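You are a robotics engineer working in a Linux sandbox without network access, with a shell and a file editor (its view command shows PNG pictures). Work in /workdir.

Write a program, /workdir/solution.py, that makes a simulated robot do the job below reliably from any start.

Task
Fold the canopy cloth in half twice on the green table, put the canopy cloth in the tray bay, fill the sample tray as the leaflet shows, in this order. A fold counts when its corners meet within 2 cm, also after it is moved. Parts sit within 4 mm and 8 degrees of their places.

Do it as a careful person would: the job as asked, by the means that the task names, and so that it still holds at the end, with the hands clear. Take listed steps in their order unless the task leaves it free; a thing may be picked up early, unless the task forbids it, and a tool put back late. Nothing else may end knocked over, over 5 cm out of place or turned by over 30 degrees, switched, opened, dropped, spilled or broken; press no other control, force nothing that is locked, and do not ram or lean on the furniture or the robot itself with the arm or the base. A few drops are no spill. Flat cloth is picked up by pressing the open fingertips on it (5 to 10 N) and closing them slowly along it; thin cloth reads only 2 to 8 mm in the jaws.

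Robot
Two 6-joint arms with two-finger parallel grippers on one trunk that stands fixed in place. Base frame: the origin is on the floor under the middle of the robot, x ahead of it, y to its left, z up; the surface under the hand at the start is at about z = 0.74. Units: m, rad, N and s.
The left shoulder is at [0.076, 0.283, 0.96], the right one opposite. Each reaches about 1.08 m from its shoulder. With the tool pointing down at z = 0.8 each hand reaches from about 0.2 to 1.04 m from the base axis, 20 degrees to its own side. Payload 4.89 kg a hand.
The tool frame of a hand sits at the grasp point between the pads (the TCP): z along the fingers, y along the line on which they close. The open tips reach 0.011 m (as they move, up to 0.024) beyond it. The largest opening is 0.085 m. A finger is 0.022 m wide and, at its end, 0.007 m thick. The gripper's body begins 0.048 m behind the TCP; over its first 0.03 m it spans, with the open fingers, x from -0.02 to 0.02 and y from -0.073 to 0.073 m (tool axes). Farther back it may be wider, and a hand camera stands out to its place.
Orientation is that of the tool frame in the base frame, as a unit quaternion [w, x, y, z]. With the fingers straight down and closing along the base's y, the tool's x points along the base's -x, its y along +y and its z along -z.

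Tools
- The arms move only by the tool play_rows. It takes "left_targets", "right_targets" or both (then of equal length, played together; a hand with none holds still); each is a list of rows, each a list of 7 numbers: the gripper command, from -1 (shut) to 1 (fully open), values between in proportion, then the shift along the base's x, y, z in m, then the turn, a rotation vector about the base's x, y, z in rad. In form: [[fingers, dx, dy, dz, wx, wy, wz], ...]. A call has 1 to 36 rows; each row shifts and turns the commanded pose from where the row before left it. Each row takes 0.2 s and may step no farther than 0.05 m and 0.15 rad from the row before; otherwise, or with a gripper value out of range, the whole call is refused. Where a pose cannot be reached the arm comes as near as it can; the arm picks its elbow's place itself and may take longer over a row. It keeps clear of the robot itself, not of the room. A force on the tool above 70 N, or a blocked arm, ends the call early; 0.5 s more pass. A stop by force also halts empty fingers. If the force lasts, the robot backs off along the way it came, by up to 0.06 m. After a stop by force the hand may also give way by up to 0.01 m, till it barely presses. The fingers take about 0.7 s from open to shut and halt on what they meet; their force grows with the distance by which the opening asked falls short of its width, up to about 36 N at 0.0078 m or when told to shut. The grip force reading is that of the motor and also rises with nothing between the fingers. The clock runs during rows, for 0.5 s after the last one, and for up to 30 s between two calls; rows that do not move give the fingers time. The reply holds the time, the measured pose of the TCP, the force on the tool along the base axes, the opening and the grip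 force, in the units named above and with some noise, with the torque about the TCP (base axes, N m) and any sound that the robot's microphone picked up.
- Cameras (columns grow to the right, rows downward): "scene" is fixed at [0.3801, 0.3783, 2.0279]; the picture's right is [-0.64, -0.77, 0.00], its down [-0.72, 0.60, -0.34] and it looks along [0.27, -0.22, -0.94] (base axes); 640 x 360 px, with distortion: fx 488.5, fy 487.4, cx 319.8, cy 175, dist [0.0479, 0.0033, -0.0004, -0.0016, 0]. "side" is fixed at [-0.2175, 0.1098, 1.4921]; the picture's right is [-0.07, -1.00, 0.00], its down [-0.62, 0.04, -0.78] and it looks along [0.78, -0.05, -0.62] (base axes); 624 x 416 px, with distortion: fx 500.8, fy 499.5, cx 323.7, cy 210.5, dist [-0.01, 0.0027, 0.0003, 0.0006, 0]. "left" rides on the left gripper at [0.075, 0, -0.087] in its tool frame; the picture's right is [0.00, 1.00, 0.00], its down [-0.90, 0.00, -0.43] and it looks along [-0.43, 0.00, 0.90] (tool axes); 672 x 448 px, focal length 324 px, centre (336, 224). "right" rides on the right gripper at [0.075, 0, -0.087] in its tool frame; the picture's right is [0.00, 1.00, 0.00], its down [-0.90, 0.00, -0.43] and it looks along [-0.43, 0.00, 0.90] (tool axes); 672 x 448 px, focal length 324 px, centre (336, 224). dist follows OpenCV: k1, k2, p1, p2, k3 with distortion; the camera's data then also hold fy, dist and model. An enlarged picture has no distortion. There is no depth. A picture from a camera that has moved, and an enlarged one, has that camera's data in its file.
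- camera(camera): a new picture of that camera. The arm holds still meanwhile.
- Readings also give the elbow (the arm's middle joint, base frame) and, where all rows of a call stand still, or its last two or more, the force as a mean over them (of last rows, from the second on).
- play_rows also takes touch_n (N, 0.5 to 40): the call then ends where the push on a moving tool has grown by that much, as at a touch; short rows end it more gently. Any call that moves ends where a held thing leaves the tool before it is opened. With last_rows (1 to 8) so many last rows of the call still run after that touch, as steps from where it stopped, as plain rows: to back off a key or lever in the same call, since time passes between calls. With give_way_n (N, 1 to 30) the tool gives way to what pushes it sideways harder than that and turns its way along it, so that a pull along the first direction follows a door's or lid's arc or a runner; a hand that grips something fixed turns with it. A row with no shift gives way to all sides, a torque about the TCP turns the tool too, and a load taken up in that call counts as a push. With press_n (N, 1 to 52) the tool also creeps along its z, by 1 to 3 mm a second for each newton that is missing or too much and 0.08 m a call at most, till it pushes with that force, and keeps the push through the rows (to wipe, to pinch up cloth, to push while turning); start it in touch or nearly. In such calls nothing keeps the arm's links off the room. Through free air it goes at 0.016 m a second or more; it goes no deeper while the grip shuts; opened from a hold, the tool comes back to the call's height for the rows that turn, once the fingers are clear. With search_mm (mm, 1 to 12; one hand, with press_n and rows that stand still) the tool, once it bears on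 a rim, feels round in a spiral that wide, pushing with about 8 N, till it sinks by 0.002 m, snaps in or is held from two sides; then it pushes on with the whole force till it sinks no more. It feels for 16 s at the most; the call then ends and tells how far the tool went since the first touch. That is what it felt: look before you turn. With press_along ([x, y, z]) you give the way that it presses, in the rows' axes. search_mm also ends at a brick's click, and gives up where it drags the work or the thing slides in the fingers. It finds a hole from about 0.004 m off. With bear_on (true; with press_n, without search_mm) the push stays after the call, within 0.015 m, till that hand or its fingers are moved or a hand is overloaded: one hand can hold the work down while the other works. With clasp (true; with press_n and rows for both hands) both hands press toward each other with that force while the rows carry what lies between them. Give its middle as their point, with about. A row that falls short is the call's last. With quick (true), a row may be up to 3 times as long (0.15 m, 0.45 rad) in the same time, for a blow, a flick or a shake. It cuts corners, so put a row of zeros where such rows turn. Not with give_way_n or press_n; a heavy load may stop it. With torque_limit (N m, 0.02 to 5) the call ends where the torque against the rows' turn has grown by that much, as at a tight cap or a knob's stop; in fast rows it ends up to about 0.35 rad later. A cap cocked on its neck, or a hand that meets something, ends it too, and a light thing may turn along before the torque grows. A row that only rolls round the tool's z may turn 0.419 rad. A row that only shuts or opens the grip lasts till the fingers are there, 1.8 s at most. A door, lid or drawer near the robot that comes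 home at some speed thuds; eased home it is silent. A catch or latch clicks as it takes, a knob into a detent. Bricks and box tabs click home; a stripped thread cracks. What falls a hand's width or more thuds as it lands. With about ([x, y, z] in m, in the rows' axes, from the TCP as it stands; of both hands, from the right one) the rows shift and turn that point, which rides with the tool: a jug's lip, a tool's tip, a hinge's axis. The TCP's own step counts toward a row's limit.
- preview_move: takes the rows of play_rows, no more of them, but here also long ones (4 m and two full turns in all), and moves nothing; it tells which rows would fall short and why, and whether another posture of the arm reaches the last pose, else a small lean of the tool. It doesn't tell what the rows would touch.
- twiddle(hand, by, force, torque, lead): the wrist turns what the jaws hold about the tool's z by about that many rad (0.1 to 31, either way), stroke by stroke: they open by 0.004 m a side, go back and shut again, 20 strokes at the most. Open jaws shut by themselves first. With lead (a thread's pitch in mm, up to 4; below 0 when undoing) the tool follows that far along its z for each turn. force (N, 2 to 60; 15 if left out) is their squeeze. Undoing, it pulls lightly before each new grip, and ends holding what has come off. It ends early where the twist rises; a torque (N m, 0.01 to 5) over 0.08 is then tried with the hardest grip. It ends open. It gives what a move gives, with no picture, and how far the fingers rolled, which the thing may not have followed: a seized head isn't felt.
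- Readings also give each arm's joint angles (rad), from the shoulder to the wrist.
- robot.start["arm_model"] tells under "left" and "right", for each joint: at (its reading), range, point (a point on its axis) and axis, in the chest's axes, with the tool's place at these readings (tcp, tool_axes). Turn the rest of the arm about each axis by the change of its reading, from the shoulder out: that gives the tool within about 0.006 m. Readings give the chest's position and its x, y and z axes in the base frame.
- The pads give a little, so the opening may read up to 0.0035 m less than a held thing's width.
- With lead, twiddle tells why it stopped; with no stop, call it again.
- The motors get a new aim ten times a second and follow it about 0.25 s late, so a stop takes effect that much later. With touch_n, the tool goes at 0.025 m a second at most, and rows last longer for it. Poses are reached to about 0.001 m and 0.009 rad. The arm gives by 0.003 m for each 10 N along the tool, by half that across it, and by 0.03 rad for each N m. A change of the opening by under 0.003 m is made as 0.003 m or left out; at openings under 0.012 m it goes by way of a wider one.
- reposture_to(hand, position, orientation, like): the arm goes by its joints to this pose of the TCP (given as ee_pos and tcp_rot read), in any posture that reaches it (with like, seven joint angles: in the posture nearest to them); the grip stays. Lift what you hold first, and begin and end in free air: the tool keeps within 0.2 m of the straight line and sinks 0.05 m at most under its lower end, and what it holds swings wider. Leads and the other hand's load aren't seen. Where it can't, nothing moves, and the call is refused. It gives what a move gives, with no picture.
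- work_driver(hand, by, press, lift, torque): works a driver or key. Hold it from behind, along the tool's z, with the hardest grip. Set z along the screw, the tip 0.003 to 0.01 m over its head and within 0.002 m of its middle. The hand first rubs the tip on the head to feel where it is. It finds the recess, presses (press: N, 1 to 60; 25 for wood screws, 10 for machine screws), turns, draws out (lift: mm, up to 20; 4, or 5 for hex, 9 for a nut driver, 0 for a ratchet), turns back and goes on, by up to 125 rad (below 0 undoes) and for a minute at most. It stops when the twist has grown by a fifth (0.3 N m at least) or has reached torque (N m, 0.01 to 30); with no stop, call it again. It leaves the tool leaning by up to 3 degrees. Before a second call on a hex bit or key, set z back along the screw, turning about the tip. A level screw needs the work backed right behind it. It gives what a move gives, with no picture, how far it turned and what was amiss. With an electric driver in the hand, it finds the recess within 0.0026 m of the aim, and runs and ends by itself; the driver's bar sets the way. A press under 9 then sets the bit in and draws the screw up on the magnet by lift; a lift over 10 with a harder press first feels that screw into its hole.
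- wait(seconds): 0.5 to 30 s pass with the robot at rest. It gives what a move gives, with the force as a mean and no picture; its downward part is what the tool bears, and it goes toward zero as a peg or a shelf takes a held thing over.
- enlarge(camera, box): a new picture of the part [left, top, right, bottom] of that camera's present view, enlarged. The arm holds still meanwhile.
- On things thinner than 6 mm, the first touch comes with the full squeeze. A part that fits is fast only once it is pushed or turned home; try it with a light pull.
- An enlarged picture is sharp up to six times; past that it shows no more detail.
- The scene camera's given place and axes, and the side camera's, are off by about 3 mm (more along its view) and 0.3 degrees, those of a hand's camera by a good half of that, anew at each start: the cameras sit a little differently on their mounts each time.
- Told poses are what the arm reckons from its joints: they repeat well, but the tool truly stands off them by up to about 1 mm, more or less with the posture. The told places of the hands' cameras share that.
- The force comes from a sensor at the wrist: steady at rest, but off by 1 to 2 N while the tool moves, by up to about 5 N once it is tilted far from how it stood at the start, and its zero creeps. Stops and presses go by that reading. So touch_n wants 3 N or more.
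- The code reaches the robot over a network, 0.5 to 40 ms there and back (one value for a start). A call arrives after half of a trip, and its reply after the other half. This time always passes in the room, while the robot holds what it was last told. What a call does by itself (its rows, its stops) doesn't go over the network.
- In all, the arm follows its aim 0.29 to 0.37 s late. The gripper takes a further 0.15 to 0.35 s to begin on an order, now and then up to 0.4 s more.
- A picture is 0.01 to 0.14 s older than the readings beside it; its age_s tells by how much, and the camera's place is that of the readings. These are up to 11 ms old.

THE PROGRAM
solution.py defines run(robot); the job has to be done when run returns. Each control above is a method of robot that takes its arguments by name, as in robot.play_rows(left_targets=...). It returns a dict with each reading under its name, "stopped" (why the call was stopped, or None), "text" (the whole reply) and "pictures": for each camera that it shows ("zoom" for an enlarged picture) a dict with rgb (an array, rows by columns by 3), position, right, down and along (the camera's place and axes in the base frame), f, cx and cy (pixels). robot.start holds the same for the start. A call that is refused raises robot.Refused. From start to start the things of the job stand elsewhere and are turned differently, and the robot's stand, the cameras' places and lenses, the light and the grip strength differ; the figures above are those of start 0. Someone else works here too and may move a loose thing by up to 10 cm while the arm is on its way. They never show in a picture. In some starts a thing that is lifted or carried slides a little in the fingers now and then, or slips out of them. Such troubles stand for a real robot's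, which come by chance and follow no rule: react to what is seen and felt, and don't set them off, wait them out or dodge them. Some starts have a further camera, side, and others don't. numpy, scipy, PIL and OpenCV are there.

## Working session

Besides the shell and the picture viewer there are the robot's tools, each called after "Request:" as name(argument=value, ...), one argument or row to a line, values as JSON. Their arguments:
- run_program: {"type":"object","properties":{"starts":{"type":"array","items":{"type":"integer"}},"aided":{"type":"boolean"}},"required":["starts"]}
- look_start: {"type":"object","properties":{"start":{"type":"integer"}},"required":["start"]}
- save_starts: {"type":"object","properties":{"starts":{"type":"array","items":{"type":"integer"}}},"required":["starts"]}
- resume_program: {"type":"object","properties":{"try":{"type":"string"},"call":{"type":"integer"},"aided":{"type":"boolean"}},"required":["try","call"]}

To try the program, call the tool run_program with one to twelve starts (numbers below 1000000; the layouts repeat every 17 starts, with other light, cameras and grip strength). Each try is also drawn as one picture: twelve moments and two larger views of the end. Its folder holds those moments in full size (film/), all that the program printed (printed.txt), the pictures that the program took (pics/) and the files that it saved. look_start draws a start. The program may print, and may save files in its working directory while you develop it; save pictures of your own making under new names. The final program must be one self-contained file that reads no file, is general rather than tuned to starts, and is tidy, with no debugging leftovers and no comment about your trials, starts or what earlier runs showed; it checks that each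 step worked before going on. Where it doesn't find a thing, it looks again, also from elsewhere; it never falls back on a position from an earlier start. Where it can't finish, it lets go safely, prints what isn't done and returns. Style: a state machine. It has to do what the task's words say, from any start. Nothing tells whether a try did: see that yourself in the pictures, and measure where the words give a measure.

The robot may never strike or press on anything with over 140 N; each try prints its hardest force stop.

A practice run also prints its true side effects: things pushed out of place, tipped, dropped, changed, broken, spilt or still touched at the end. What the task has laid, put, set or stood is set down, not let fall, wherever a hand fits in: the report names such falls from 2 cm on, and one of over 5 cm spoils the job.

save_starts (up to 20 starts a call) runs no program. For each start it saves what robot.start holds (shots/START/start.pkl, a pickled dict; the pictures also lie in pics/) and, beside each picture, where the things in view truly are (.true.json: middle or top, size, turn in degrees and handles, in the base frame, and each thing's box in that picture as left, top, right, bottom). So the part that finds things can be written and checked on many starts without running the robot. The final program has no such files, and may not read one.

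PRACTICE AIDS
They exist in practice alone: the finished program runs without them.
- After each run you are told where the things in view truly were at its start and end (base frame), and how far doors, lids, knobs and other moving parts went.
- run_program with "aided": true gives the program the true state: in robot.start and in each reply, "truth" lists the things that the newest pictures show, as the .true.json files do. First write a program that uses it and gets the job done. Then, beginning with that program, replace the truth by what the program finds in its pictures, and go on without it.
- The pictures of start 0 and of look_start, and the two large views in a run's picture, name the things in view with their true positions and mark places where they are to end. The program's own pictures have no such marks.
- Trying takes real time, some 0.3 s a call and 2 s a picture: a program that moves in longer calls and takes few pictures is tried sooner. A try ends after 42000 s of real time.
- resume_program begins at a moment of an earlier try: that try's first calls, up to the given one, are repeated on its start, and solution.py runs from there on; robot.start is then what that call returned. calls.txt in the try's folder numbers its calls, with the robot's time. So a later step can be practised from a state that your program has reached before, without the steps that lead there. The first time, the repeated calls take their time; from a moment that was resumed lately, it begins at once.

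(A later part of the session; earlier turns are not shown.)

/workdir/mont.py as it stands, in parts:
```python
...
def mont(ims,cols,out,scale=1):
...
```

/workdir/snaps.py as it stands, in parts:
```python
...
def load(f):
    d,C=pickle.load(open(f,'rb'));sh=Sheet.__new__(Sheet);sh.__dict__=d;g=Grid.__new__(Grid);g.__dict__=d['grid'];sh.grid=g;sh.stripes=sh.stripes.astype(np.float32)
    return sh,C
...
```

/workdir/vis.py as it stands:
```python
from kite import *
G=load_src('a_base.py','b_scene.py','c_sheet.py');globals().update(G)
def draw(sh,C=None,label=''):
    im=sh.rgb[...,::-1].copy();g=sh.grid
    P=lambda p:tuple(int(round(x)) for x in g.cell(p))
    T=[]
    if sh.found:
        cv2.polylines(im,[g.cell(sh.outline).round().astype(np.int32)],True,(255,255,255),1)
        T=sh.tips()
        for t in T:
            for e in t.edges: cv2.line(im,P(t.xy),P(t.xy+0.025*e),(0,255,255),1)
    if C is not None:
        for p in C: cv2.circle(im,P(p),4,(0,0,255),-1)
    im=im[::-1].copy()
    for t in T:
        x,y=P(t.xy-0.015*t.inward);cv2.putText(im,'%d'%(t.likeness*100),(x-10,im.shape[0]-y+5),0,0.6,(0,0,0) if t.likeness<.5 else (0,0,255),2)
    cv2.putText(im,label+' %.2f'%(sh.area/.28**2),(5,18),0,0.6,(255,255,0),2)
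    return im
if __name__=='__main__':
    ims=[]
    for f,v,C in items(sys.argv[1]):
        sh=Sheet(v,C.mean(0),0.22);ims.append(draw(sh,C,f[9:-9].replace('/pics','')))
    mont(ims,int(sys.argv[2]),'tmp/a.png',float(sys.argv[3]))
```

```bash
cd /workdir; cat src/d_cloth.py
```

```text
# ---------------------------------------------------------------- handling the cloth

PINCH = 0.036
DOWN = [0.0, 0.0, -1.0]


class Grip:
    """A hand's pose on the cloth, which finger stays still (+1, -1 or 0 for neither) and its yaw for laying."""

    def __init__(self, pose, steady=0.0, lay_yaw=None):
        self.pose, self.steady, self.lay_yaw = pose, steady, lay_yaw


class ClothHands:
    """The ways in which the hands take, move and lay the cloth."""

    def __init__(self, rig, tray):
        self.rig, self.tray = rig, tray

    def right_edge(self):
        """How far toward the tray the cloth is laid."""
        return min(self.tray.place([-TRAY[0] / 2, y])[0] for y in (-TRAY[1] / 2, TRAY[1] / 2)) - 0.03

    def level(self, hand, xy, yaw, opening=PINCH, shift=0.0):
        """The pose with both fingertips down at xy, from which the hand can shift along its jaws, or None."""
        rig = self.rig
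        way = toward(yaw) * np.sign(np.cos(yaw - rig.bearing(hand, at(xy, 0))))
        lean = 0.0
        for spot in (xy + shift * left_of(toward(yaw)), xy):
            pose = rig.tipped(hand, at(spot, 0.004), yaw, lean * way, way, opening, most=0.85 - lean)
            if pose is None:
                return None
            lean = norm(pose.lean)
        pose = pose.moved(at(way * min(lean, 0.3) * 0.012, 0.009 * np.sin(lean) - 0.004))
        return pose if rig.room(hand, pose, opening) > 0.002 else None

    def hover(self, hand, pose, height):
        """The pose over the given one, leaning more if the reach asks for it."""
        tip = pose.p + finger_length(0.0) * pose.axes[:, 2] + height * UP
        return self.rig.tipped(hand, tip, pose.yaw, pose.lean) or pose.backed(height)

    def touch_down(self, poses):
        """Lowers each hand from just over its pose till it touches."""
        for hand, pose in poses.items():
            self.rig.go(hand, pose.moved(-0.008 * UP), touch_n=4)

    def work_jaws(self, grips, start, end, force):
        """Shuts or opens the fingers slowly while they press on the cloth."""
        rig = self.rig
        openings = [start, *np.linspace(start, end, 7), end, end]
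        for hand, grip in grips.items():
            steady = grip.steady * left_of(toward(rig.pose(hand).yaw))
            rig.play({hand: [rig.row(hand, at(steady * (before - after) / 2, 0), jaws=after)
                             for before, after in zip(openings, openings[1:])]}, press_n=force, press_along=DOWN)
            rig.jaws[hand] = end

    def approach(self, grips, opening=PINCH):
        self.rig.move({hand: [self.hover(hand, grip.pose, 0.14)] for hand, grip in grips.items()},
                      jaws={hand: opening for hand in grips})

    def come_down(self, poses):
        self.rig.move({hand: [pose.moved(0.04 * UP), pose.moved(0.014 * UP)] for hand, pose in poses.items()})
        self.touch_down(poses)

    def hold_down(self, hand):
        self.rig.play({hand: [self.rig.row(hand)] * 3}, press_n=8, press_along=DOWN, bear_on=True)

    def pinch(self, grips, force=7):
        """Pinches the cloth up from over it and lifts it a little; unless all hands hold it, they let go again."""
        rig = self.rig
        self.come_down({hand: grip.pose for hand, grip in grips.items()})
        self.work_jaws(grips, rig.jaws[next(iter(grips))], 0.0, force)
        rig.move({hand: [rig.pose(hand).moved(0.02 * UP)] for hand in grips}, speed=0.1)
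        held = self.holding(grips)
        if len(held) < len(grips):
            self.unpinch(held)
            self.leave(grips)
        return len(held) == len(grips)

    def holding(self, grips):
        return {hand: grip for hand, grip in grips.items() if self.rig.width(hand) > 0.0006}

    def unpinch(self, grips):
        """Sets the pinched cloth down and smooths each pinch out again, while the other hand holds it."""
        rig = self.rig
        for hand in grips:
            self.touch_down({hand: rig.pose(hand).moved(-rig.tip(hand)[2] * UP)})
        for hand, grip in grips.items():
            self.work_jaws({hand: grip}, 0.0, PINCH + 0.01, 4)
            outward = -grip.steady * left_of(toward(rig.pose(hand).yaw))
            if len(grips) > 1 and outward[0] * OUTWARD[hand] > 0.9:
                rig.go(hand, rig.pose(hand).moved(at(0.032 * outward, 0)), speed=0.04, press_n=3, press_along=DOWN)
                if hand == "left":
                    self.hold_down(hand)

    def leave(self, hands):
        rig = self.rig
        if any(rig.jaws[hand] < 0.018 for hand in hands):
            rig.set_jaws({hand: max(rig.jaws[hand], PINCH) for hand in hands})
        rig.move({hand: [self.hover(hand, rig.pose(hand), height) for height in (0.03, 0.12)] for hand in hands})

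    def slide(self, hand, sheet, opening, track):
        """Presses the open fingertips on the cloth's middle and takes it along a track of (xy, turn), if it can."""
        rig = self.rig
        track = [(sheet.middle, 0.0)] + track
        yaws = rig.bearing(hand, at(track[-1][0], 0)) - track[-1][1] / 2 + np.radians(np.arange(-75, 76, 15))

        def footing(k):
            soles = sheet.middle + np.outer([-1, 1], left_of(toward(yaws[k]))) * (opening / 2 + 0.003)
            return min(sheet.grid.read(sheet.depth, soles).min(), 0.025) - 0.001 * abs(k - 5)

        for k in sorted(range(len(yaws)), key=footing, reverse=True):
            poses = [self.level(hand, xy, yaws[k] + turn, opening) for xy, turn in track]
            if all(poses):
                break
        else:
            return False
        rig.go(hand, self.hover(hand, poses[0], 0.1), poses[0].moved(0.03 * UP), jaws=opening)
        rig.go(hand, poses[0].moved(-0.008 * UP), touch_n=3)
        lift = (rig.pose(hand).p - poses[0].p)[2]
        rig.go(hand, *[pose.moved(lift * UP) for pose in poses[1:]], speed=0.07, turn=0.6, press_n=3, press_along=DOWN)
        rig.go(hand, self.hover(hand, rig.pose(hand), 0.1))
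        return True

    def iron(self, corner, along, aside):
        """One hand holds an edge down while the other strokes it out to its corner, if they can."""
        rig = self.rig
        holder, stroker = HANDS if along @ [1.0, 0.3] < 0 else HANDS[::-1]
        poses = []
        for hand, distance in ((holder, 0.245), (stroker, 0.085), (stroker, -0.004)):
            tip = at(corner + distance * along + 0.014 * aside, 0.003)
            pose = rig.tipped(hand, tip, rig.bearing(hand, tip), (-0.2 * OUTWARD[hand], 0.0), most=0.7)
            if pose is None or rig.room(hand, pose) < 0.002:
                return False
            poses.append(pose)
        hold, first, last = poses
        if rig.apart({holder: hold, stroker: first}) < 0.13:
            return False
        lowest = max(first, last, key=lambda pose: norm(pose.lean))
        first, last = (lowest.placed(at(pose.p, lowest.p[2])) for pose in (first, last))
        self.approach({holder: Grip(hold), stroker: Grip(first)}, 0.0)
        self.come_down({holder: hold, stroker: first})
        self.hold_down(holder)
        rig.go(stroker, last.placed(at(last.p, rig.pose(stroker).p[2])), speed=0.05, press_n=3, press_along=DOWN)
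        rig.move({hand: [self.hover(hand, rig.pose(hand), height) for height in (0.03, 0.1)] for hand in HANDS})
        return True


class Spreader(ClothHands):
    """Opens the cloth out: both hands take the two likeliest corners, draw it taut and lay it."""

    FAR_EDGE = -0.03
    YAWS = ((90, 270), (135,), (180,))

    def __init__(self, rig, tray):
        super().__init__(rig, tray)
        self.known = []
        self.taken = []
        self.laid = False
        self.slid = None
        self.slides = 0
        self.misses = 0

    def advance(self, sheet):
        """One step toward a flat cloth; gives the place where the cloth then lies."""
        self._recall(sheet)
        pairs = self._pairs(sheet)
        for merit, a, b in pairs:
            if merit < pairs[0][0] - (0.15, 0.5, 9.0)[min(self.slides, 2)]:
                break
            grips = self._grips(sheet, a, b)
            if grips:
                return self._take(grips, dict(zip(HANDS, (a, b))))
        if pairs and self.slides < 2 and self._arrange(sheet, *pairs[0][1:]):
            return self.rig.tip("left")[:2]
        for tip in sorted(sheet.tips(), key=lambda t: -self._worth(t) - 3 * norm(t.xy - sheet.middle)):
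            grip = self._grip("left", sheet, tip, 0.0)
            if grip:
                return self._take({"left": grip}, {"left": tip})
        return None

    def _recall(self, sheet):
        """Brings what is known of the corners up to date: what trails behind a lay is nearly always one."""
        if self.slid:
            follow = self.slid[0].carried_to(sheet, self.slid[1])
            self.known = [(follow(xy), value) for xy, value in self.known]
            self.taken = [follow(xy) for xy in self.taken]
        if self.laid:
            free = [tip.xy for tip in sheet.tips() if all(norm(tip.xy - xy) > 0.09 for xy in self.taken)]
            if free:
                tail = max(free, key=lambda xy: min(norm(xy - held) for held in self.taken))
                depth = self.FAR_EDGE - tail[1]
                self.known += [(xy, 0.85 if xy is tail else 0.3 + 0.45 * ((self.FAR_EDGE - xy[1]) / depth) ** 4)
                               for xy in free if xy is tail or xy[1] < self.FAR_EDGE - 0.6 * depth]
        self.slid, self.laid = None, False

    def _worth(self, tip):
        """How likely the tip is one of the cloth's own corners."""
        near = [(norm(xy - tip.xy), value) for xy, value in self.known if norm(xy - tip.xy) < 0.045]
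        prior = min(near)[1] if near else np.interp(tip.angle, [0.9, 1.7, 2.3], [0.4, 0.15, 0.0])
        return float(max(prior, np.interp(tip.likeness, [0.4, 0.8], [0, 1]))) + 0.15 * tip.likeness

    def _pairs(self, sheet):
        """(merit, left tip, right tip), the best first."""
        found = []
        tips = sheet.tips()
        for a in tips:
            for b in tips:
                line = b.xy - a.xy
                if norm(line) < 0.13 or unit(left_of(line)) @ (sheet.middle - a.xy) > 0.015:
                    continue
                merit = self._worth(a) + self._worth(b) + 3 * min(norm(line), 0.26) - 0.06 * abs(heading(line))
                merit -= 0.7 * (norm(line) > 0.305)
                if self.taken and all(min(norm(tip.xy - xy) for xy in self.taken) < 0.05 for tip in (a, b)):
                    merit -= 0.1 if sheet.area > 0.8 * SIDE ** 2 else 0.9
                found.append((merit, a, b))
        return sorted(found, key=lambda pair: -pair[0])

    def _lay_spot(self, hand, yaw):
        """Where the hand lays its corner down when it stands at this yaw."""
        slant = abs(np.sin(yaw))
        x = self.right_edge() - np.interp(slant, [0.0, 0.7, 1.0], [0.013, 0.035, 0.07])
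        y = self.FAR_EDGE - np.interp(slant, [0.0, 0.7, 1.0], [0.032, 0.028, 0.012])
        return np.array([x - 0.19 * (hand == "left"), y])

    def _lay_yaws(self, hand):
        """Jaws along the held edge leave it smoothest; they turn from there only as the reach asks for it."""
        for yaws in self.YAWS:
            good = [yaw for yaw in np.radians(yaws) if self.level(hand, self._lay_spot(hand, yaw), yaw)]
            if good:
                return good
        return []

    def _grip(self, hand, sheet, tip, slant):
        """The pinch nearest to the tip that has both fingertips on the cloth, or None."""
        spots = Grid(tip.xy - 0.06, tip.xy + 0.06, 0.002).points()[..., :2].reshape(-1, 2)
        turn = slant + wrap(heading(tip.inward) - heading([-OUTWARD[hand], -1.0]) - slant)
        options = []
        for lay_yaw in self._lay_yaws(hand):
            for skew in np.radians([0, -15, 15, -30, 30, -45, 45]):
                yaw = lay_yaw + turn + skew
                soles = turned([(u, side * (PINCH / 2 + v)) for u in (-0.006, 0.006) for v in (0.0015, 0.0055)
                                for side in (-1, 1)], yaw)
                good = spots[sheet.grid.read(sheet.depth, spots[:, None] + soles).min(1) >= 0.0035 + 0.004 * self.misses]
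                roll = wrap(lay_yaw - self.rig.bearing(hand, at(self._lay_spot(hand, lay_yaw), 0))) + turn + skew
                if len(good) and abs(roll) < Rig.ROLL:
                    xy = good[np.linalg.norm(good - tip.xy, axis=1).argmin()]
                    cost = norm(xy - tip.xy) + 0.02 * abs(skew) * tip.likeness + 0.002 * abs(roll)
                    options.append((cost, xy, yaw, lay_yaw))
        for _, xy, yaw, lay_yaw in sorted(options, key=lambda option: option[0]):
            steady = np.sign((xy - tip.xy) @ left_of(toward(yaw)))
            pose = self.level(hand, xy, yaw, shift=steady * PINCH / 2)
            if pose and xy[1] > FRONT + 0.02:
                return Grip(pose, steady, lay_yaw)
        return None

    def _grips(self, sheet, a, b):
        slant = heading(b.xy - a.xy)
        if abs(slant) > 1.1:
            return None
        grips = {hand: self._grip(hand, sheet, tip, slant) for hand, tip in zip(HANDS, (a, b))}
        return grips if all(grips.values()) else None

    def _arrange(self, sheet, a, b):
        """Slides the cloth so that these tips lie where the hands can take them."""
        outline, edge = sheet.outline[::5] - sheet.middle, self.right_edge()

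        def excess(turn):
            return turned(outline, turn)[:, 0].max() - turned(b.xy - sheet.middle, turn)[0]

        square = -heading(b.xy - a.xy)
        turn = min(square - np.radians([0, 15, 30]), key=lambda t: excess(t) + 0.03 * abs(t - square))
        ends = turned([a.xy - sheet.middle, b.xy - sheet.middle], turn)
        goal = np.array([edge - min(max(excess(turn) - 0.02, 0), 0.02) - ends[1, 0],
                         min(self.FAR_EDGE - ends[:, 1].max(), -0.1)])
        track = []
        for share in np.linspace(0, 1, 9)[1:]:
            xy = sheet.middle + min(2 * share, 1) * (goal - sheet.middle)
            if share < 1:
                xy -= np.maximum(xy + turned(outline, share * turn).max(0) - [edge + 0.02, 0.07], 0)
            track.append((xy, share * (turn + np.clip(0.3 * turn, -0.4, 0.4) * sheet.area / SIDE ** 2)))
        if not self.slide("left", sheet, 0.075, track):
            return False
        self.slid, self.slides = (sheet, turn), self.slides + 1
        return True

    def _carry(self, grips, span, way, **options):
        """Takes the hands, span apart, along a way of (y from where they lay the cloth, z); gives those that hold."""
        rig = self.rig
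        spots = {hand: self._lay_spot(hand, grip.lay_yaw) for hand, grip in grips.items()}
        if len(grips) > 1:
            spots["left"][0] = spots["right"][0] - span
        paths = {}
        for hand, grip in grips.items():
            end = self.level(hand, spots[hand] + [0.0, way[-1][0]], grip.lay_yaw, shift=-grip.steady * 0.056)
            leans = [end.lean if end and z < 0.038 else (0.0, 0.0) for _, z in way]
            paths[hand] = [rig.tipped(hand, at(spots[hand] + [0.0, y], z), grip.lay_yaw, lean) or rig.pose(hand)
                           for (y, z), lean in zip(way, leans)]
        if not rig.move(paths, **options):
            rig.move({hand: path[-1:] for hand, path in paths.items()}, **options)
        return self.holding(grips)

    def _take(self, grips, tips):
        """Lifts the cloth by these tips, draws it taut and lays it out behind them."""
        rig = self.rig
        values = {hand: min(self._worth(tip), 1.0) for hand, tip in tips.items()}
        self.approach(grips)
        if not self.pinch(grips):
            self.misses = (self.misses + 1) % 3
            return np.mean([tip.xy for tip in tips.values()], 0) - [0.0, 0.08]
        span = max(norm(rig.tip("left") - rig.tip("right")) - 0.01, 0.13)
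        rig.move({hand: [self.hover(hand, rig.pose(hand), 0.14)] for hand in grips})
        both = len(self._carry(grips, span, [(-0.12, 0.32), (-0.22, 0.32)])) > 1
        if both:
            rig.go("left", rig.pose("left").moved([span - 0.38, 0, 0]), touch_n=4)
            span = rig.tip("right")[0] - rig.tip("left")[0] - 0.003
        short = both * float(np.interp(span, [0.26, 0.32], [0.0, 0.06]))
        if both and min(values.values()) > 0.5 and span < 0.275:
            way = [(-0.34, 0.31), (-0.335, 0.13), (-0.28, 0.06), (-0.15, 0.04)]
        else:
            way = [(-0.26, 0.29 - short), (-0.21, 0.22 - short), (-0.06 - short, 0.06)]
        held = self._carry(grips, span, way + [(0.008 - short, 0.036), (-short, 0.018)], speed=0.14)
        spots = {hand: rig.tip(hand)[:2] + [0.03 * OUTWARD[hand], 0.02] for hand in held}
        self.unpinch(held)
        self.leave(grips)
        self.slides, self.misses, self.laid = 0, 0, bool(held)
        self.known = [(xy, 0.9 * values[hand]) for hand, xy in spots.items()]
        self.taken = list(spots.values()) or [tip.xy for tip in tips.values()]
        return np.array([self.right_edge() - 0.15, -0.16])


class Folder(ClothHands):
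    """Folds the cloth by lifting it at its middle line and laying it down on one side, and stows it."""

    OVERHANG = 0.028

    def _lay_poses(self, hand, x, yaw):
        """The hand's way along -y, tipping the ridge over as far as reach and room allow, or None."""
        rig = self.rig
        way = [(-0.08, 0.17, 0.2), (-0.1, 0.135, 0.3), (-0.22, 0.03, 0.7), (-0.27, 0.008, 0.8), (-0.3, 0.04, 0.8)]
        for most in np.arange(0.8, 0.05, -0.05):
            poses = [rig.tipped(hand, [x, y, z], yaw, (0.0, min(lean, most)), most=0.55) for y, z, lean in way]
            if all(pose and rig.room(hand, pose, 0.025) > 0.002 for pose in poses):
                return poses
        return None

    def _fold(self, sheet, grips, places, opening, force):
        """Lifts the cloth and lays it along -y, each hand at its (x, yaw); False if it was not lifted."""
        rig = self.rig
        paths = {hand: self._lay_poses(hand, *place) for hand, place in places.items()}
        if not all(paths.values()):
            return False
        self.approach(grips, opening)
        for hand, grip in grips.items():
            view = rig.view(hand)
            if not sheet.unmoved(view):
                return False
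            grip.pose = self._centred(grip.pose, sheet, view)
        if not self.pinch(grips, force):
            return False
        rig.move({hand: [self.hover(hand, rig.pose(hand), 0.155), path[0]] for hand, path in paths.items()}, speed=0.12)
        rig.move({hand: path[1:-1] for hand, path in paths.items()}, speed=0.09)
        rig.set_jaws({hand: 0.025 for hand in grips})
        rig.move({hand: [path[-1], self.hover(hand, path[-1], 0.1)] for hand, path in paths.items()}, speed=0.12)
        return True

    def _centred(self, pose, sheet, view):
        """The pose shifted along its jaws onto the cloth's middle line, which runs just beside a stripe."""
        way, spot = left_of(toward(pose.yaw)), (pose.p + finger_length(PINCH) * pose.axes[:, 2])[:2]
        beside = np.sign(sheet.stripe_offset(sheet.corners().mean(0), way, 0.05)) * np.ptp(STRIPE_INSETS) / 2
        shift = Sheet(view, spot, 0.1, self.tray).stripe_offset(spot + beside * way, way)
        return pose.moved(at(np.clip(shift, -0.01, 0.01) * way, 0))

    def first_grips(self, sheet):
        """Pinches just inside the middles of the left and right edges, or None."""
        corners = sheet.corners()
        middles = {"left": (corners[3] + corners[0]) / 2, "right": (corners[1] + corners[2]) / 2}
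        line = unit(middles["right"] - middles["left"])
        grips = {}
        for hand, xy in middles.items():
            options = [(self.level(hand, xy - 0.016 * OUTWARD[hand] * line, heading(line) + yaw), yaw) for yaw in (0.0, np.pi)]
            options = [Grip(pose, 0.0, yaw) for pose, yaw in options if pose]
            if not options or abs(heading(line)) > 0.5:
                return None
            grips[hand] = min(options, key=lambda grip: abs(self.rig.posture(hand, grip.pose)[1]))
        return grips

    def fold_once(self, sheet):
        grips = self.first_grips(sheet)
        right = self.right_edge() - 0.016
        xs = {"left": right - sheet.sides()[[0, 2]].mean() + 0.035, "right": right}
        return self._fold(sheet, grips, {hand: (xs[hand], grips[hand].lay_yaw) for hand in HANDS}, PINCH, 7)

    def fold_again(self, sheet):
        corners = sheet.corners()
        along = unit(corners[1] + corners[2] - corners[0] - corners[3])
        spot = corners.mean(0) + 0.008 * left_of(along)
        x = self.right_edge() - 0.13
        lay_yaw = min((0.0, np.pi), key=lambda yaw: abs(wrap(yaw - self.rig.bearing("left", at([x, -0.2], 0)))))
        pose = self.level("left", spot, heading(along) + np.pi / 2)
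        return bool(pose) and self._fold(sheet, {"left": Grip(pose)}, {"left": (x, lay_yaw)}, 0.04, 9)

    def carrier(self):
        """The hand that reaches the bay with the least stretch."""
        return min(HANDS, key=lambda hand: self.rig.posture(hand, Pose(self.tray.place(BAY, 0.1), 0.0, (0.0, 0.5)))[0])

    def overhang(self, sheet):
        """How far the packet's near edge stands out over the table's front."""
        return FRONT - sheet.corners()[:2, 1].mean()

    def to_edge(self, sheet, half_turn):
        """Slides the packet till it stands out over the table's front, square to it."""
        corners = sheet.corners()
        slant = heading(corners[1] + corners[2] - corners[0] - corners[3])
        turn = np.pi * half_turn - slant
        goal = np.array([self.right_edge() - 0.1, FRONT - self.OVERHANG + sheet.sides()[[1, 3]].mean() / 2])
        aside = np.array([goal[0] - 0.01, min(sheet.middle[1], -0.2)]) if half_turn else sheet.middle
        track = [(sheet.middle + share * (aside - sheet.middle), share * turn) for share in np.linspace(0, 1, 7)[1:]]
        return self.slide("left", sheet, 0.07, track + [(goal + sheet.middle - corners.mean(0), turn)])

    def _stow_poses(self, hand, x, grasp, depth):
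        """The poses for taking the packet at the table's front and for laying it, as flat as there is room for."""
        rig, near = self.rig, BAY[1] - depth / 2 + grasp
        taking = [(-0.05, 0.14, 0.8), (-0.09, 0.06, 1.1), (-0.06, 0.004, 1.35), (-0.004, 0.004, 1.35),
                  (0.01, 0.05, 1.1), (0.08, 0.19, 0.5)]
        for last in np.arange(1.0, 0.45, -0.05):
            laying = [(0.105, 0.19, 0.5), (0.1, 0.15 - grasp, 0.5), (0.035, 0.055, (0.5 + last) / 2), (0.0, 0.02, last),
                      (-0.025, 0.04, last), (-0.035, 0.12, 0.3)]
            for yaw in (np.pi, 0.0):
                turn = self.tray.frame.yaw
                take = [rig.tipped(hand, [x, FRONT + y, z], yaw, (0.0, lean), most=0.01) for y, z, lean in taking]
                lay = [rig.tipped(hand, self.tray.place([BAY[0], near + y], z), yaw + turn, turned([0.0, lean], turn))
                       for y, z, lean in laying]
                if all(take + lay) and min(rig.room(hand, pose, 0.018, ["tray"]) for pose in lay) > 0.008:
                    return take, lay
        return None, None

    def stow(self, sheet):
        """Takes the packet by the edge that stands out and lays it in the bay; False if it was not lifted."""
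        rig, hand = self.rig, self.carrier()
        take, lay = self._stow_poses(hand, sheet.corners()[:2, 0].mean(), self.overhang(sheet) - 0.004,
                                     sheet.sides()[[1, 3]].mean())
        if take is None:
            return False
        rig.make_way(hand, take[0], 0.045)
        if not sheet.unmoved(rig.view(hand)):
            return False
        rig.go(hand, *take[1:3])
        rig.go(hand, take[3], speed=0.05)
        rig.play({hand: [rig.row(hand, jaws=opening) for opening in (0.03, 0.015, 0.0, 0.0)]})
        rig.jaws[hand] = 0.0
        if rig.width(hand) < 0.002:
            rig.set_jaws({hand: 0.045})
            rig.go(hand, *take[2::-1])
            return False
        if rig.go(hand, *take[4:], lay[0], speed=0.12) and rig.go(hand, *lay[1:4], speed=0.06):
            rig.set_jaws({hand: 0.018})
            rig.go(hand, *lay[4:], speed=0.12)
        else:
            self.leave([hand])
        return True

    def pat(self, spot):
        """Presses the packet in the bay flat at one place."""
        rig, hand = self.rig, self.carrier()
        pose = rig.tipped(hand, at(spot, FLOOR + 0.004), self.tray.frame.yaw + np.pi / 2)
        rig.go(hand, self.hover(hand, pose, 0.06), pose.moved(0.02 * UP), jaws=0.0)
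        rig.go(hand, pose.moved(-0.004 * UP), touch_n=5)
        rig.go(hand, self.hover(hand, pose, 0.06))
```

```bash
cd /workdir; cat snaps.py; cat vw.py; ls runs/022_start7; for s in 7 4 3 10 2 1 6 0; do echo == $s; grep -E 'SNAP fold_once|SNAP fold_agai|SNAP bring|SNAP stow|CENTRE|PINCHED|LAY' runs/022_start$s/notes.txt | cut -c1-220; done
```

```text
from vis import *
def load(f):
    d,C=pickle.load(open(f,'rb'));sh=Sheet.__new__(Sheet);sh.__dict__=d;g=Grid.__new__(Grid);g.__dict__=d['grid'];sh.grid=g;sh.stripes=sh.stripes.astype(np.float32)
    return sh,C
if __name__=='__main__':
    os.system('rm -f tmp/a.png')
    cols=int(sys.argv[3]);ims=[]
    for run in sorted(glob.glob('runs/'+sys.argv[1])):
        fs=sorted(f for t in sys.argv[2].split(',') for f in glob.glob(run+'/snap_*'+t+'*.pkl'))
        if len(sys.argv)>5: fs=eval('fs['+sys.argv[5]+']')
        for f in fs:
            sh,C=load(f);im=draw(sh,C,run.split('start')[-1]+' '+f.split('snap_')[-1][:-4]);ims.append(cv2.resize(im,(500,500)))
        while len(ims)%cols and len(sys.argv)<=6: ims.append(np.zeros((500,500,3),np.uint8))
    mont(ims,cols,'tmp/a.png',float(sys.argv[4]))
# vw.py cols scale file... : crops of saved views around the cloth, truth corners numbered
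from vis import *
def loadv(f):
    d,T,yaw,P=pickle.load(open(f,'rb'));v=View.__new__(View);v.__dict__=d;v.rgb=cv2.imdecode(d['rgb'],1);v.free=cv2.imdecode(d['free'],0);return v,T,P
if __name__=='__main__':
    ims=[]
    for f in sys.argv[3:]:
        v,T,P=loadv(f);im=v.rgb[...,::-1].copy()
        if 'canopy cloth' in T and 'own_corners' in T['canopy cloth']:
            for k,p in enumerate(v.pixel(T['canopy cloth']['own_corners'])):
                p=tuple(int(x) for x in p);cv2.circle(im,p,3,(0,0,255),1);cv2.putText(im,str(k),(p[0]+5,p[1]),0,0.5,(0,255,255),1)
        cv2.putText(im,f.split('runs/')[-1][:-4],(5,18),0,0.55,(255,255,0),1);ims.append(im)
    mont(ims,int(sys.argv[1]),'tmp/a.png',float(sys.argv[2]))
calls.txt
film
film.png
notes.txt
pics
printed.txt
snap_024_calibrate-inspect_f.pkl
snap_045_spread-inspect_f.pkl
snap_051_spread-inspect_f.pkl
snap_072_spread-inspect_f.pkl
snap_074_smooth-inspect_f.pkl
snap_080_spread-inspect_f.pkl
snap_101_spread-inspect_f.pkl
snap_111_smooth-inspect_f.pkl
snap_129_fold_once-fold_agai.pkl
snap_142_fold_agai-bring_to_.pkl
snap_148_bring_to_-stow.pkl
snap_159_stow-inspect_b.pkl
snap_170_stow-inspect_b.pkl
solution.py
view_003_left.pkl
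view_004_left.pkl
view_006_left.pkl
view_008_left.pkl
view_010_left.pkl
view_012_left.pkl
view_015_right.pkl
view_017_right.pkl
view_019_right.pkl
view_021_right.pkl
view_024_left.pkl
view_045_left.pkl
view_051_left.pkl
view_072_left.pkl
view_074_left.pkl
view_080_left.pkl
view_101_left.pkl
view_111_left.pkl
view_113_left.pkl
view_114_right.pkl
view_121_left.pkl
view_122_right.pkl
view_129_left.pkl
view_131_left.pkl
view_136_left.pkl
view_142_left.pkl
view_148_left.pkl
view_150_left.pkl
view_159_left.pkl
view_170_left.pkl
== 7
111 242 LAY left [0.  0.8]
111 242 LAY right [-0.319  0.771]
113 246 CENTRE [-0.1  1.5  0. ] lean [-0. -0.] [[93, -11, 3], [-184, -32, 5], [-161, -315, 2], [116, -284, 8]] top8 pairs[274, 278, 397]
114 246 CENTRE [-0.3  3.   0. ] lean [-0.08  -0.007] [[93, -11, 3], [-184, -32, 5], [-161, -315, 2], [116, -284, 8]] top8 pairs[274, 278, 397]
122 260 PINCHED [[96, -25, 3], [-187, -46, 5], [-166, -301, 2], [116, -269, 2]] top29 pairs[244, 256, 380]
129 279 SNAP fold_once-fold_agai [[97, -148, 5], [-187, -140, 6], [-189, -138, 1], [95, -153, 1]] top14 pairs[5, 6, 286] area0.50 sides [283. 137. 280. 142.] flaws [84. 88. 91. 86.]
129 279 LAY left [0.  0.8]
131 281 CENTRE [ 1. -0.  0.] lean [0. 0.] [[97, -148, 5], [-187, -140, 6], [-189, -138, 1], [95, -153, 1]] top14 pairs[5, 6, 286]
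136 292 PINCHED [[69, -135, 6], [-168, -136, 6], [-173, -136, 1], [75, -142, 1]] top37 pairs[7, 10, 248]
142 310 SNAP fold_agai-bring_to_ [[-125, -156, 6], [-112, -153, 1], [-116, -145, 3], [-111, -150, 4]] top16 pairs[4, 7, 15] area0.27 sides [143. 146. 152. 145.] flaws [88. 84. 95. 88.]
148 328 SNAP bring_to_-stow [[55, -364, -3], [44, -350, -24], [45, -363, -23], [42, -363, -14]] top15 pairs[9, 13, 28] area0.26 sides [154. 134. 144. 146.] flaws [101.  91.  91.  85.]
159 359 SNAP stow-inspect_b [[230, -74, 6], [179, -74, 5], [178, -81, 6], [207, -85, 6]] top44 pairs[6, 25, 53] area0.32 sides [212. 181. 173.  93.] flaws [113. 101.  70. 118.]
170 376 SNAP stow-inspect_b [[230, -74, 6], [179, -74, 5], [178, -81, 6], [207, -85, 6]] top44 pairs[6, 25, 53] area0.30 sides [201. 176. 172.  95.] flaws [118.  99.  77. 119.]
== 4
107 233 LAY left [0.  0.8]
107 233 LAY right [0.  0.8]
109 237 CENTRE [0.3 3.5 0. ] lean [-0.  0.] [[67, -308, 1], [75, -30, 1], [-200, -9, 1], [-214, -293, 1]] top8 pairs[276, 278, 401]
110 237 CENTRE [0.3 3.9 0. ] lean [-0.  0.] [[67, -308, 1], [75, -30, 1], [-200, -9, 1], [-214, -293, 1]] top8 pairs[276, 278, 401]
118 250 PINCHED [[68, -296, 1], [76, -45, 1], [-203, -22, 1], [-215, -278, 1]] top29 pairs[251, 256, 385]
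125 270 SNAP fold_once-fold_agai [[91, -144, 8], [80, -143, 2], [-199, -140, 3], [-193, -139, 3]] top22 pairs[6, 13, 290] area0.50 sides [279. 138. 286. 138.] flaws [87. 86. 90. 86.]
125 270 LAY left [0.  0.8]
127 272 CENTRE [-0.9  0.   0. ] lean [0. 0.] [[91, -144, 8], [80, -143, 2], [-199, -140, 3], [-193, -139, 3]] top22 pairs[6, 13, 290]
132 286 PINCHED [[63, -135, 9], [48, -135, 2], [-169, -126, 4], [-177, -133, 3]] top34 pairs[11, 17, 240]
138 303 SNAP fold_agai-bring_to_ [[12, -141, 1], [15, -160, 8], [49, -171, 1], [22, -142, 12]] top27 pairs[15, 20, 48] area0.29 sides [139. 153. 179. 144.] flaws [ 92.  91. 103.  99.]
144 322 SNAP bring_to_-stow [[-66, -357, -17], [-71, -350, -3], [-107, -339, 0], [-74, -364, -7]] top27 pairs[15, 15, 48] area0.29 sides [177. 146. 140. 149.] flaws [98. 95. 92. 88.]
150 330 SNAP stow-stow [[-65, -351, -30], [-71, -352, -15], [-106, -348, -4], [-74, -362, -25]] top26 pairs[14, 15, 49] area0.28 sides [178. 151. 140. 129.] flaws [ 93. 101.  91.  95.]
162 362 SNAP stow-inspect_b [[119, -3, 25], [120, 3, 16], [193, -81, 6], [179, -96, 6]] top43 pairs[11, 21, 116] area0.29 sides [189. 154. 142. 149.] flaws [126.  85.  89.  87.]
173 377 SNAP stow-inspect_b [[119, -3, 25], [119, 3, 16], [198, -82, 6], [189, -94, 6]] top39 pairs[11, 15, 120] area0.30 sides [203. 172. 142. 118.] flaws [117.  88.  89.  99.]
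== 3
127 267 LAY left [0.  0.8]
127 267 LAY right [-0.319  0.773]
129 271 CENTRE [-0.3  3.2  0. ] lean [-0. -0.] [[80, -17, 1], [-185, -39, 7], [-178, -324, 1], [105, -294, 1]] top12 pairs[266, 278, 402]
130 271 CENTRE [-0.5  5.6  0. ] lean [-0.12  -0.011] [[80, -17, 1], [-185, -39, 7], [-178, -324, 1], [105, -294, 1]] top12 pairs[266, 278, 402]
138 285 PINCHED [[85, -29, 1], [-194, -56, 8], [-183, -311, 1], [103, -280, 1]] top28 pairs[251, 256, 389]
145 304 SNAP fold_once-fold_agai [[95, -141, 4], [-184, -140, 8], [-194, -138, 1], [92, -145, 3]] top12 pairs[5, 12, 289] area0.51 sides [278. 135. 288. 144.] flaws [83. 89. 88. 87.]
145 304 LAY left [0.  0.8]
147 306 CENTRE [ 2.4 -0.   0. ] lean [0. 0.] [[95, -141, 4], [-184, -140, 8], [-194, -138, 1], [92, -145, 3]] top12 pairs[5, 12, 289]
152 315 PINCHED [[81, -142, 4], [-165, -147, 8], [-179, -146, 1], [79, -144, 3]] top42 pairs[3, 15, 260]
158 332 SNAP fold_agai-bring_to_ [[-105, -144, 1], [-78, -154, 1], [-68, -130, 1], [-82, -132, 6]] top29 pairs[15, 23, 40] area0.27 sides [129. 142. 163. 149.] flaws [99. 92. 99. 94.]
164 352 SNAP bring_to_-stow [[68, -351, -4], [40, -344, -2], [32, -357, -20], [43, -366, -4]] top25 pairs[21, 22, 40] area0.28 sides [165. 156. 133. 140.] flaws [ 99.  87. 100.  90.]
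170 362 SNAP stow-stow [[68, -354, -14], [41, -345, -10], [34, -349, -31], [44, -366, -17]] top23 pairs[23, 23, 38] area0.27 sides [167. 141. 137. 137.] flaws [100.  90.  94.  88.]
176 372 SNAP stow-stow [[68, -353, -27], [40, -345, -22], [33, -342, -43], [43, -360, -36]] top23 pairs[21, 22, 40] area0.23 sides [160. 111. 141. 127.] flaws [109. 102. 108.  94.]
180 382 SNAP stow-stow [[68, -353, -27], [40, -345, -22], [33, -342, -43], [43, -360, -36]] top23 pairs[21, 22, 40] area0.22 sides [162. 114. 140. 120.] flaws [109. 100. 107.  97.]
184 391 SNAP stow-stow [[68, -353, -27], [40, -345, -22], [33, -342, -43], [43, -360, -36]] top23 pairs[21, 22, 40] area0.23 sides [161. 111. 141. 126.] flaws [108. 102. 108.  95.]
188 400 SNAP stow-stow [[68, -353, -27], [40, -345, -22], [33, -342, -43], [43, -360, -36]] top23 pairs[21, 22, 40] area0.23 sides [163. 110. 140. 127.] flaws [110. 103. 109.  94.]
== 10
128 271 LAY left [0.  0.8]
128 271 LAY right [0.  0.8]
130 275 CENTRE [0.1 1.5 0. ] lean [-0.  0.] [[-222, -304, 1], [40, -313, 8], [53, -31, 2], [-224, -22, 1]] top12 pairs[262, 277, 393]
131 275 CENTRE [0.  1.3 0. ] lean [-0.  0.] [[-222, -304, 1], [40, -313, 8], [53, -31, 2], [-224, -22, 1]] top12 pairs[262, 277, 393]
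139 287 PINCHED [[-228, -288, 1], [38, -300, 8], [56, -43, 3], [-227, -34, 1]] top30 pairs[254, 257, 376]
146 308 SNAP fold_once-fold_agai [[-176, -140, 6], [86, -140, 1], [90, -139, 2], [-192, -141, 5]] top14 pairs[4, 16, 282] area0.51 sides [282. 139. 283. 139.] flaws [85. 85. 88. 87.]
146 308 LAY left [0.  0.8]
148 310 CENTRE [ 1.7 -0.   0. ] lean [0. 0.] [[-176, -140, 6], [86, -140, 1], [90, -139, 2], [-192, -141, 5]] top14 pairs[4, 16, 282]
153 322 PINCHED [[-165, -140, 6], [76, -141, 1], [58, -124, 1], [-180, -141, 6]] top30 pairs[15, 24, 256]
159 340 SNAP fold_agai-bring_to_ [[-137, -159, 9], [-6, -186, 1], [53, -181, 1], [29, -150, 1]] top38 pairs[40, 50, 192] area0.28 sides [158. 171. 108. 176.] flaws [ 98. 101. 125. 112.]
165 357 SNAP bring_to_-stow [[38, -368, -5], [-49, -266, 1], [-96, -232, 1], [-101, -266, 1]] top31 pairs[34, 52, 192] area0.28 sides [111. 170. 161. 163.] flaws [111. 106.  96. 105.]
179 397 SNAP stow-inspect_b [[259, -141, 30], [178, -30, 6], [204, -59, 6], [155, -12, 5]] top51 pairs[29, 39, 167] area0.26 sides [ 96. 175. 160. 142.] flaws [113. 116.  87. 111.]
192 415 SNAP stow-inspect_b [[256, -145, 23], [178, -29, 6], [204, -59, 6], [154, -11, 5]] top50 pairs[30, 40, 169] area0.27 sides [109. 190. 161. 136.] flaws [105. 105.  90. 112.]
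== 2
295 652 LAY left [0.  0.8]
295 652 LAY right [0.  0.8]
297 657 CENTRE [-0.1  5.   0. ] lean [-0. -0.] [[71, -305, 1], [63, -23, 7], [-218, -27, 1], [-213, -305, 3]] top7 pairs[278, 281, 400]
298 657 CENTRE [-0.   0.9  0. ] lean [-0. -0.] [[71, -305, 1], [63, -23, 7], [-218, -27, 1], [-213, -305, 3]] top7 pairs[278, 281, 400]
306 676 PINCHED [[71, -292, 1], [65, -38, 7], [-219, -38, 1], [-214, -290, 3]] top29 pairs[252, 253, 385]
313 696 SNAP fold_once-fold_agai [[95, -142, 5], [89, -142, 12], [-193, -140, 8], [-190, -141, 1]] top12 pairs[8, 9, 288] area0.51 sides [279. 141. 287. 140.] flaws [85. 84. 87. 86.]
313 696 LAY left [0.  0.8]
315 698 CENTRE [-0.5  0.   0. ] lean [0. 0.] [[95, -142, 5], [89, -142, 12], [-193, -140, 8], [-190, -141, 1]] top12 pairs[8, 9, 288]
320 707 PINCHED [[82, -139, 6], [75, -139, 12], [-177, -135, 8], [-173, -136, 1]] top31 pairs[8, 9, 259]
326 725 SNAP fold_agai-bring_to_ [[14, -202, 1], [3, -143, 0], [30, -147, 1], [-149, -157, 1]] top47 pairs[27, 57, 179] area0.30 sides [119. 140. 199. 170.] flaws [109. 101.  92.  91.]
332 744 SNAP bring_to_-stow [[-83, -278, 1], [-66, -340, -3], [-89, -340, -2], [90, -293, 1]] top46 pairs[23, 62, 185] area0.28 sides [191. 151. 126. 140.] flaws [ 89. 104. 106.  96.]
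338 753 SNAP stow-stow [[-80, -300, 1], [-63, -354, -17], [-87, -352, -18], [96, -309, 2]] top42 pairs[24, 56, 189] area0.28 sides [153. 112. 193. 144.] flaws [ 86. 116. 110. 110.]
350 792 SNAP stow-inspect_b [[195, -23, 6], [185, -90, 6], [160, -89, 6], [248, -51, 6]] top40 pairs[25, 59, 95] area0.26 sides [162. 140. 144. 131.] flaws [ 96.  99. 114.  91.]
361 808 SNAP stow-inspect_b [[195, -23, 6], [185, -95, 6], [161, -93, 6], [248, -52, 6]] top40 pairs[24, 60, 96] area0.27 sides [168. 145. 131. 137.] flaws [ 96.  91. 119.  92.]
== 1
231 501 LAY left [0.  0.8]
231 501 LAY right [-0.319  0.771]
233 505 CENTRE [-0.   0.2  0. ] lean [-0. -0.] [[106, -293, 1], [-177, -301, 8], [-185, -26, 1], [88, -13, 1]] top9 pairs[273, 275, 395]
234 505 CENTRE [-0.1  2.6  0. ] lean [-0.12  -0.003] [[106, -293, 1], [-177, -301, 8], [-185, -26, 1], [88, -13, 1]] top9 pairs[273, 275, 395]
242 517 PINCHED [[105, -279, 1], [-179, -288, 10], [-191, -41, 1], [88, -28, 1]] top29 pairs[248, 252, 380]
249 536 SNAP fold_once-fold_agai [[92, -142, 2], [-193, -143, 1], [-191, -141, 8], [85, -139, 5]] top16 pairs[8, 8, 285] area0.51 sides [280. 137. 285. 141.] flaws [85. 86. 90. 86.]
249 536 LAY left [0.  0.8]
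251 538 CENTRE [-2.4 -0.   0. ] lean [-0.  0.] [[92, -142, 2], [-193, -143, 1], [-191, -141, 8], [85, -139, 5]] top16 pairs[8, 8, 285]
256 552 PINCHED [[69, -134, 2], [-182, -141, 1], [-174, -136, 8], [60, -132, 4]] top38 pairs[9, 12, 251]
262 569 SNAP fold_agai-bring_to_ [[-110, -148, 1], [-110, -165, 3], [-117, -183, 1], [-109, -151, 5]] top23 pairs[5, 14, 36] area0.25 sides [141. 142. 143. 139.] flaws [88. 92. 87. 92.]
268 587 SNAP bring_to_-stow [[40, -361, -32], [49, -356, -16], [51, -356, -31], [44, -367, -19]] top17 pairs[12, 13, 19] area0.24 sides [154. 115. 141. 143.] flaws [ 91. 108. 100.  86.]
274 597 SNAP stow-stow [[43, -354, -42], [50, -351, -27], [52, -347, -39], [46, -363, -32]] top17 pairs[13, 13, 19] area0.21 sides [150. 110. 141. 115.] flaws [109. 113. 104. 102.]
280 607 SNAP stow-stow [[47, -346, -60], [53, -342, -45], [58, -337, -54], [52, -356, -54]] top16 pairs[11, 12, 20] area0.16 sides [151.  91. 141.  84.] flaws [122. 125. 115. 119.]
284 616 SNAP stow-stow [[47, -346, -60], [53, -342, -45], [58, -337, -54], [52, -356, -54]] top16 pairs[11, 12, 20] area0.16 sides [151.  91. 141.  84.] flaws [122. 125. 115. 120.]
288 625 SNAP stow-stow [[47, -346, -60], [53, -342, -45], [58, -337, -54], [52, -356, -54]] top16 pairs[11, 12, 20] area0.16 sides [151.  90. 142.  84.] flaws [122. 125. 115. 119.]
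292 634 SNAP stow-stow [[47, -346, -60], [53, -342, -45], [58, -337, -54], [52, -356, -54]] top16 pairs[11, 12, 20] area0.16 sides [151.  90. 142.  84.] flaws [122. 125. 115. 119.]
== 6
227 478 LAY left [0.  0.8]
227 478 LAY right [0.  0.8]
229 482 CENTRE [0.  0.6 0. ] lean [ 0. -0.] [[66, -300, 2], [56, -20, 7], [-224, -26, 3], [-206, -300, 1]] top9 pairs[272, 275, 399]
230 482 CENTRE [0.  1.1 0. ] lean [-0.  0.] [[66, -300, 2], [56, -20, 7], [-224, -26, 3], [-206, -300, 1]] top9 pairs[272, 275, 399]
238 496 PINCHED [[68, -286, 2], [59, -33, 7], [-222, -34, 3], [-208, -288, 1]] top29 pairs[253, 254, 384]
245 517 SNAP fold_once-fold_agai [[98, -149, 16], [84, -140, 24], [-194, -142, 4], [-178, -137, 1]] top24 pairs[17, 18, 292] area0.51 sides [277. 139. 289. 141.] flaws [84. 87. 91. 87.]
245 517 LAY left [0.  0.8]
247 519 CENTRE [-2.8 -0.   0. ] lean [-0.  0.] [[98, -149, 16], [84, -140, 24], [-194, -142, 4], [-178, -137, 1]] top24 pairs[17, 18, 292]
252 530 PINCHED [[88, -147, 14], [68, -137, 22], [-173, -147, 5], [-161, -143, 1]] top41 pairs[13, 24, 261]
258 547 SNAP fold_agai-bring_to_ [[0, -130, 1], [3, -141, 1], [4, -140, 18], [1, -142, 13]] top27 pairs[6, 11, 20] area0.26 sides [139. 147. 146. 142.] flaws [88. 90. 83. 90.]
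264 565 SNAP bring_to_-stow [[-73, -356, -23], [-78, -353, -10], [-78, -361, 16], [-75, -358, 10]] top24 pairs[7, 14, 40] area0.26 sides [143. 143. 141. 147.] flaws [88. 91. 86. 84.]
276 604 SNAP stow-inspect_b [[197, -68, 11], [260, -47, 6], [79, -94, 1], [114, -87, 27]] top60 pairs[44, 67, 187] area0.32 sides [193. 118. 182. 154.] flaws [ 77. 110. 110.  96.]
287 621 SNAP stow-inspect_b [[202, -72, 8], [261, -46, 6], [79, -94, 1], [114, -87, 26]] top55 pairs[44, 65, 189] area0.34 sides [194. 140. 180. 148.] flaws [ 80.  97. 107.  97.]
== 0
314 706 LAY left [0.  0.8]
314 706 LAY right [-0.319  0.775]
316 710 CENTRE [-0.4  5.3  0. ] lean [-0. -0.] [[-194, -36, 1], [-177, -302, 10], [103, -285, 1], [73, -8, 9]] top10 pairs[267, 268, 388]
317 710 CENTRE [-0.2  2.2  0. ] lean [-0.16  -0.011] [[-194, -36, 1], [-177, -302, 10], [103, -285, 1], [73, -8, 9]] top10 pairs[267, 268, 388]
325 722 PINCHED [[-195, -44, 2], [-180, -289, 11], [102, -271, 1], [76, -24, 9]] top32 pairs[245, 248, 374]
332 741 SNAP fold_once-fold_agai [[-181, -147, 1], [-183, -157, 3], [95, -146, 8], [85, -148, 18]] top18 pairs[10, 14, 278] area0.50 sides [281. 140. 281. 134.] flaws [89. 86. 88. 92.]
332 741 LAY left [0.  0.8]
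334 744 CENTRE [-0.3  0.   0. ] lean [0. 0.] [[-181, -147, 1], [-183, -157, 3], [95, -146, 8], [85, -148, 18]] top18 pairs[10, 14, 278]
339 757 PINCHED [[-159, -141, 1], [-162, -149, 1], [92, -153, 8], [69, -161, 18]] top37 pairs[9, 26, 254]
345 775 SNAP fold_agai-bring_to_ [[-119, -186, 12], [-62, -193, 1], [23, -205, 5], [-60, -152, 37]] top38 pairs[55, 58, 143] area0.27 sides [119. 190. 153. 140.] flaws [112. 125.  94.  94.]
352 797 SNAP bring_to_-stow [[77, -242, 19], [24, -271, 1], [-55, -309, 4], [36, -306, 27]] top37 pairs[45, 63, 149] area0.27 sides [123. 152. 169. 214.] flaws [146.  98. 120.  73.]
358 808 SNAP stow-stow [[61, -210, 19], [25, -257, 1], [-37, -319, 2], [48, -283, 26]] top37 pairs[43, 62, 148] area0.28 sides [137. 146. 135. 195.] flaws [127. 101.  97.  93.]
364 818 SNAP stow-stow [[52, -212, 19], [23, -261, 1], [-34, -330, 2], [46, -283, 28]] top38 pairs[42, 60, 147] area0.28 sides [137. 143. 137. 198.] flaws [130.  99.  98.  92.]
377 856 SNAP stow-inspect_b [[112, -68, 1], [232, 44, 6], [227, -89, 9], [302, -37, 18]] top44 pairs[92, 108, 194] area0.33 sides [185. 178. 214.  92.] flaws [113.  90.  77. 125.]
388 873 SNAP stow-inspect_b [[109, -72, 1], [237, 42, 6], [230, -89, 8], [303, -38, 18]] top42 pairs[90, 105, 198] area0.35 sides [191. 176. 213.  99.] flaws [111.  89.  75. 122.]
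```

```bash
cd /workdir; python3 - <<'E'
from snaps import *
ims=[]
for s in (7,4,3,10,2,6):
    fs=sorted(glob.glob('runs/022_start%d/snap_*.pkl'%s))
    fs=[f for f in fs if any(t in f for t in ('fold_once-','fold_agai-','bring_to_-'))]+[f for f in fs if 'stow-inspect' in f][:1]
    for f in fs[:4]:
        sh,C=load(f);im=draw(sh,C,'%d '%s+f.split('snap_')[-1][:-4]);ims.append(cv2.resize(im,(500,500)))
    while len(ims)%4: ims.append(np.zeros((500,500,3),np.uint8))
mont(ims[:12],4,'tmp/a.png',0.8);mont(ims[12:],4,'tmp/b.png',0.8)
E
```

```text
(no output)
```

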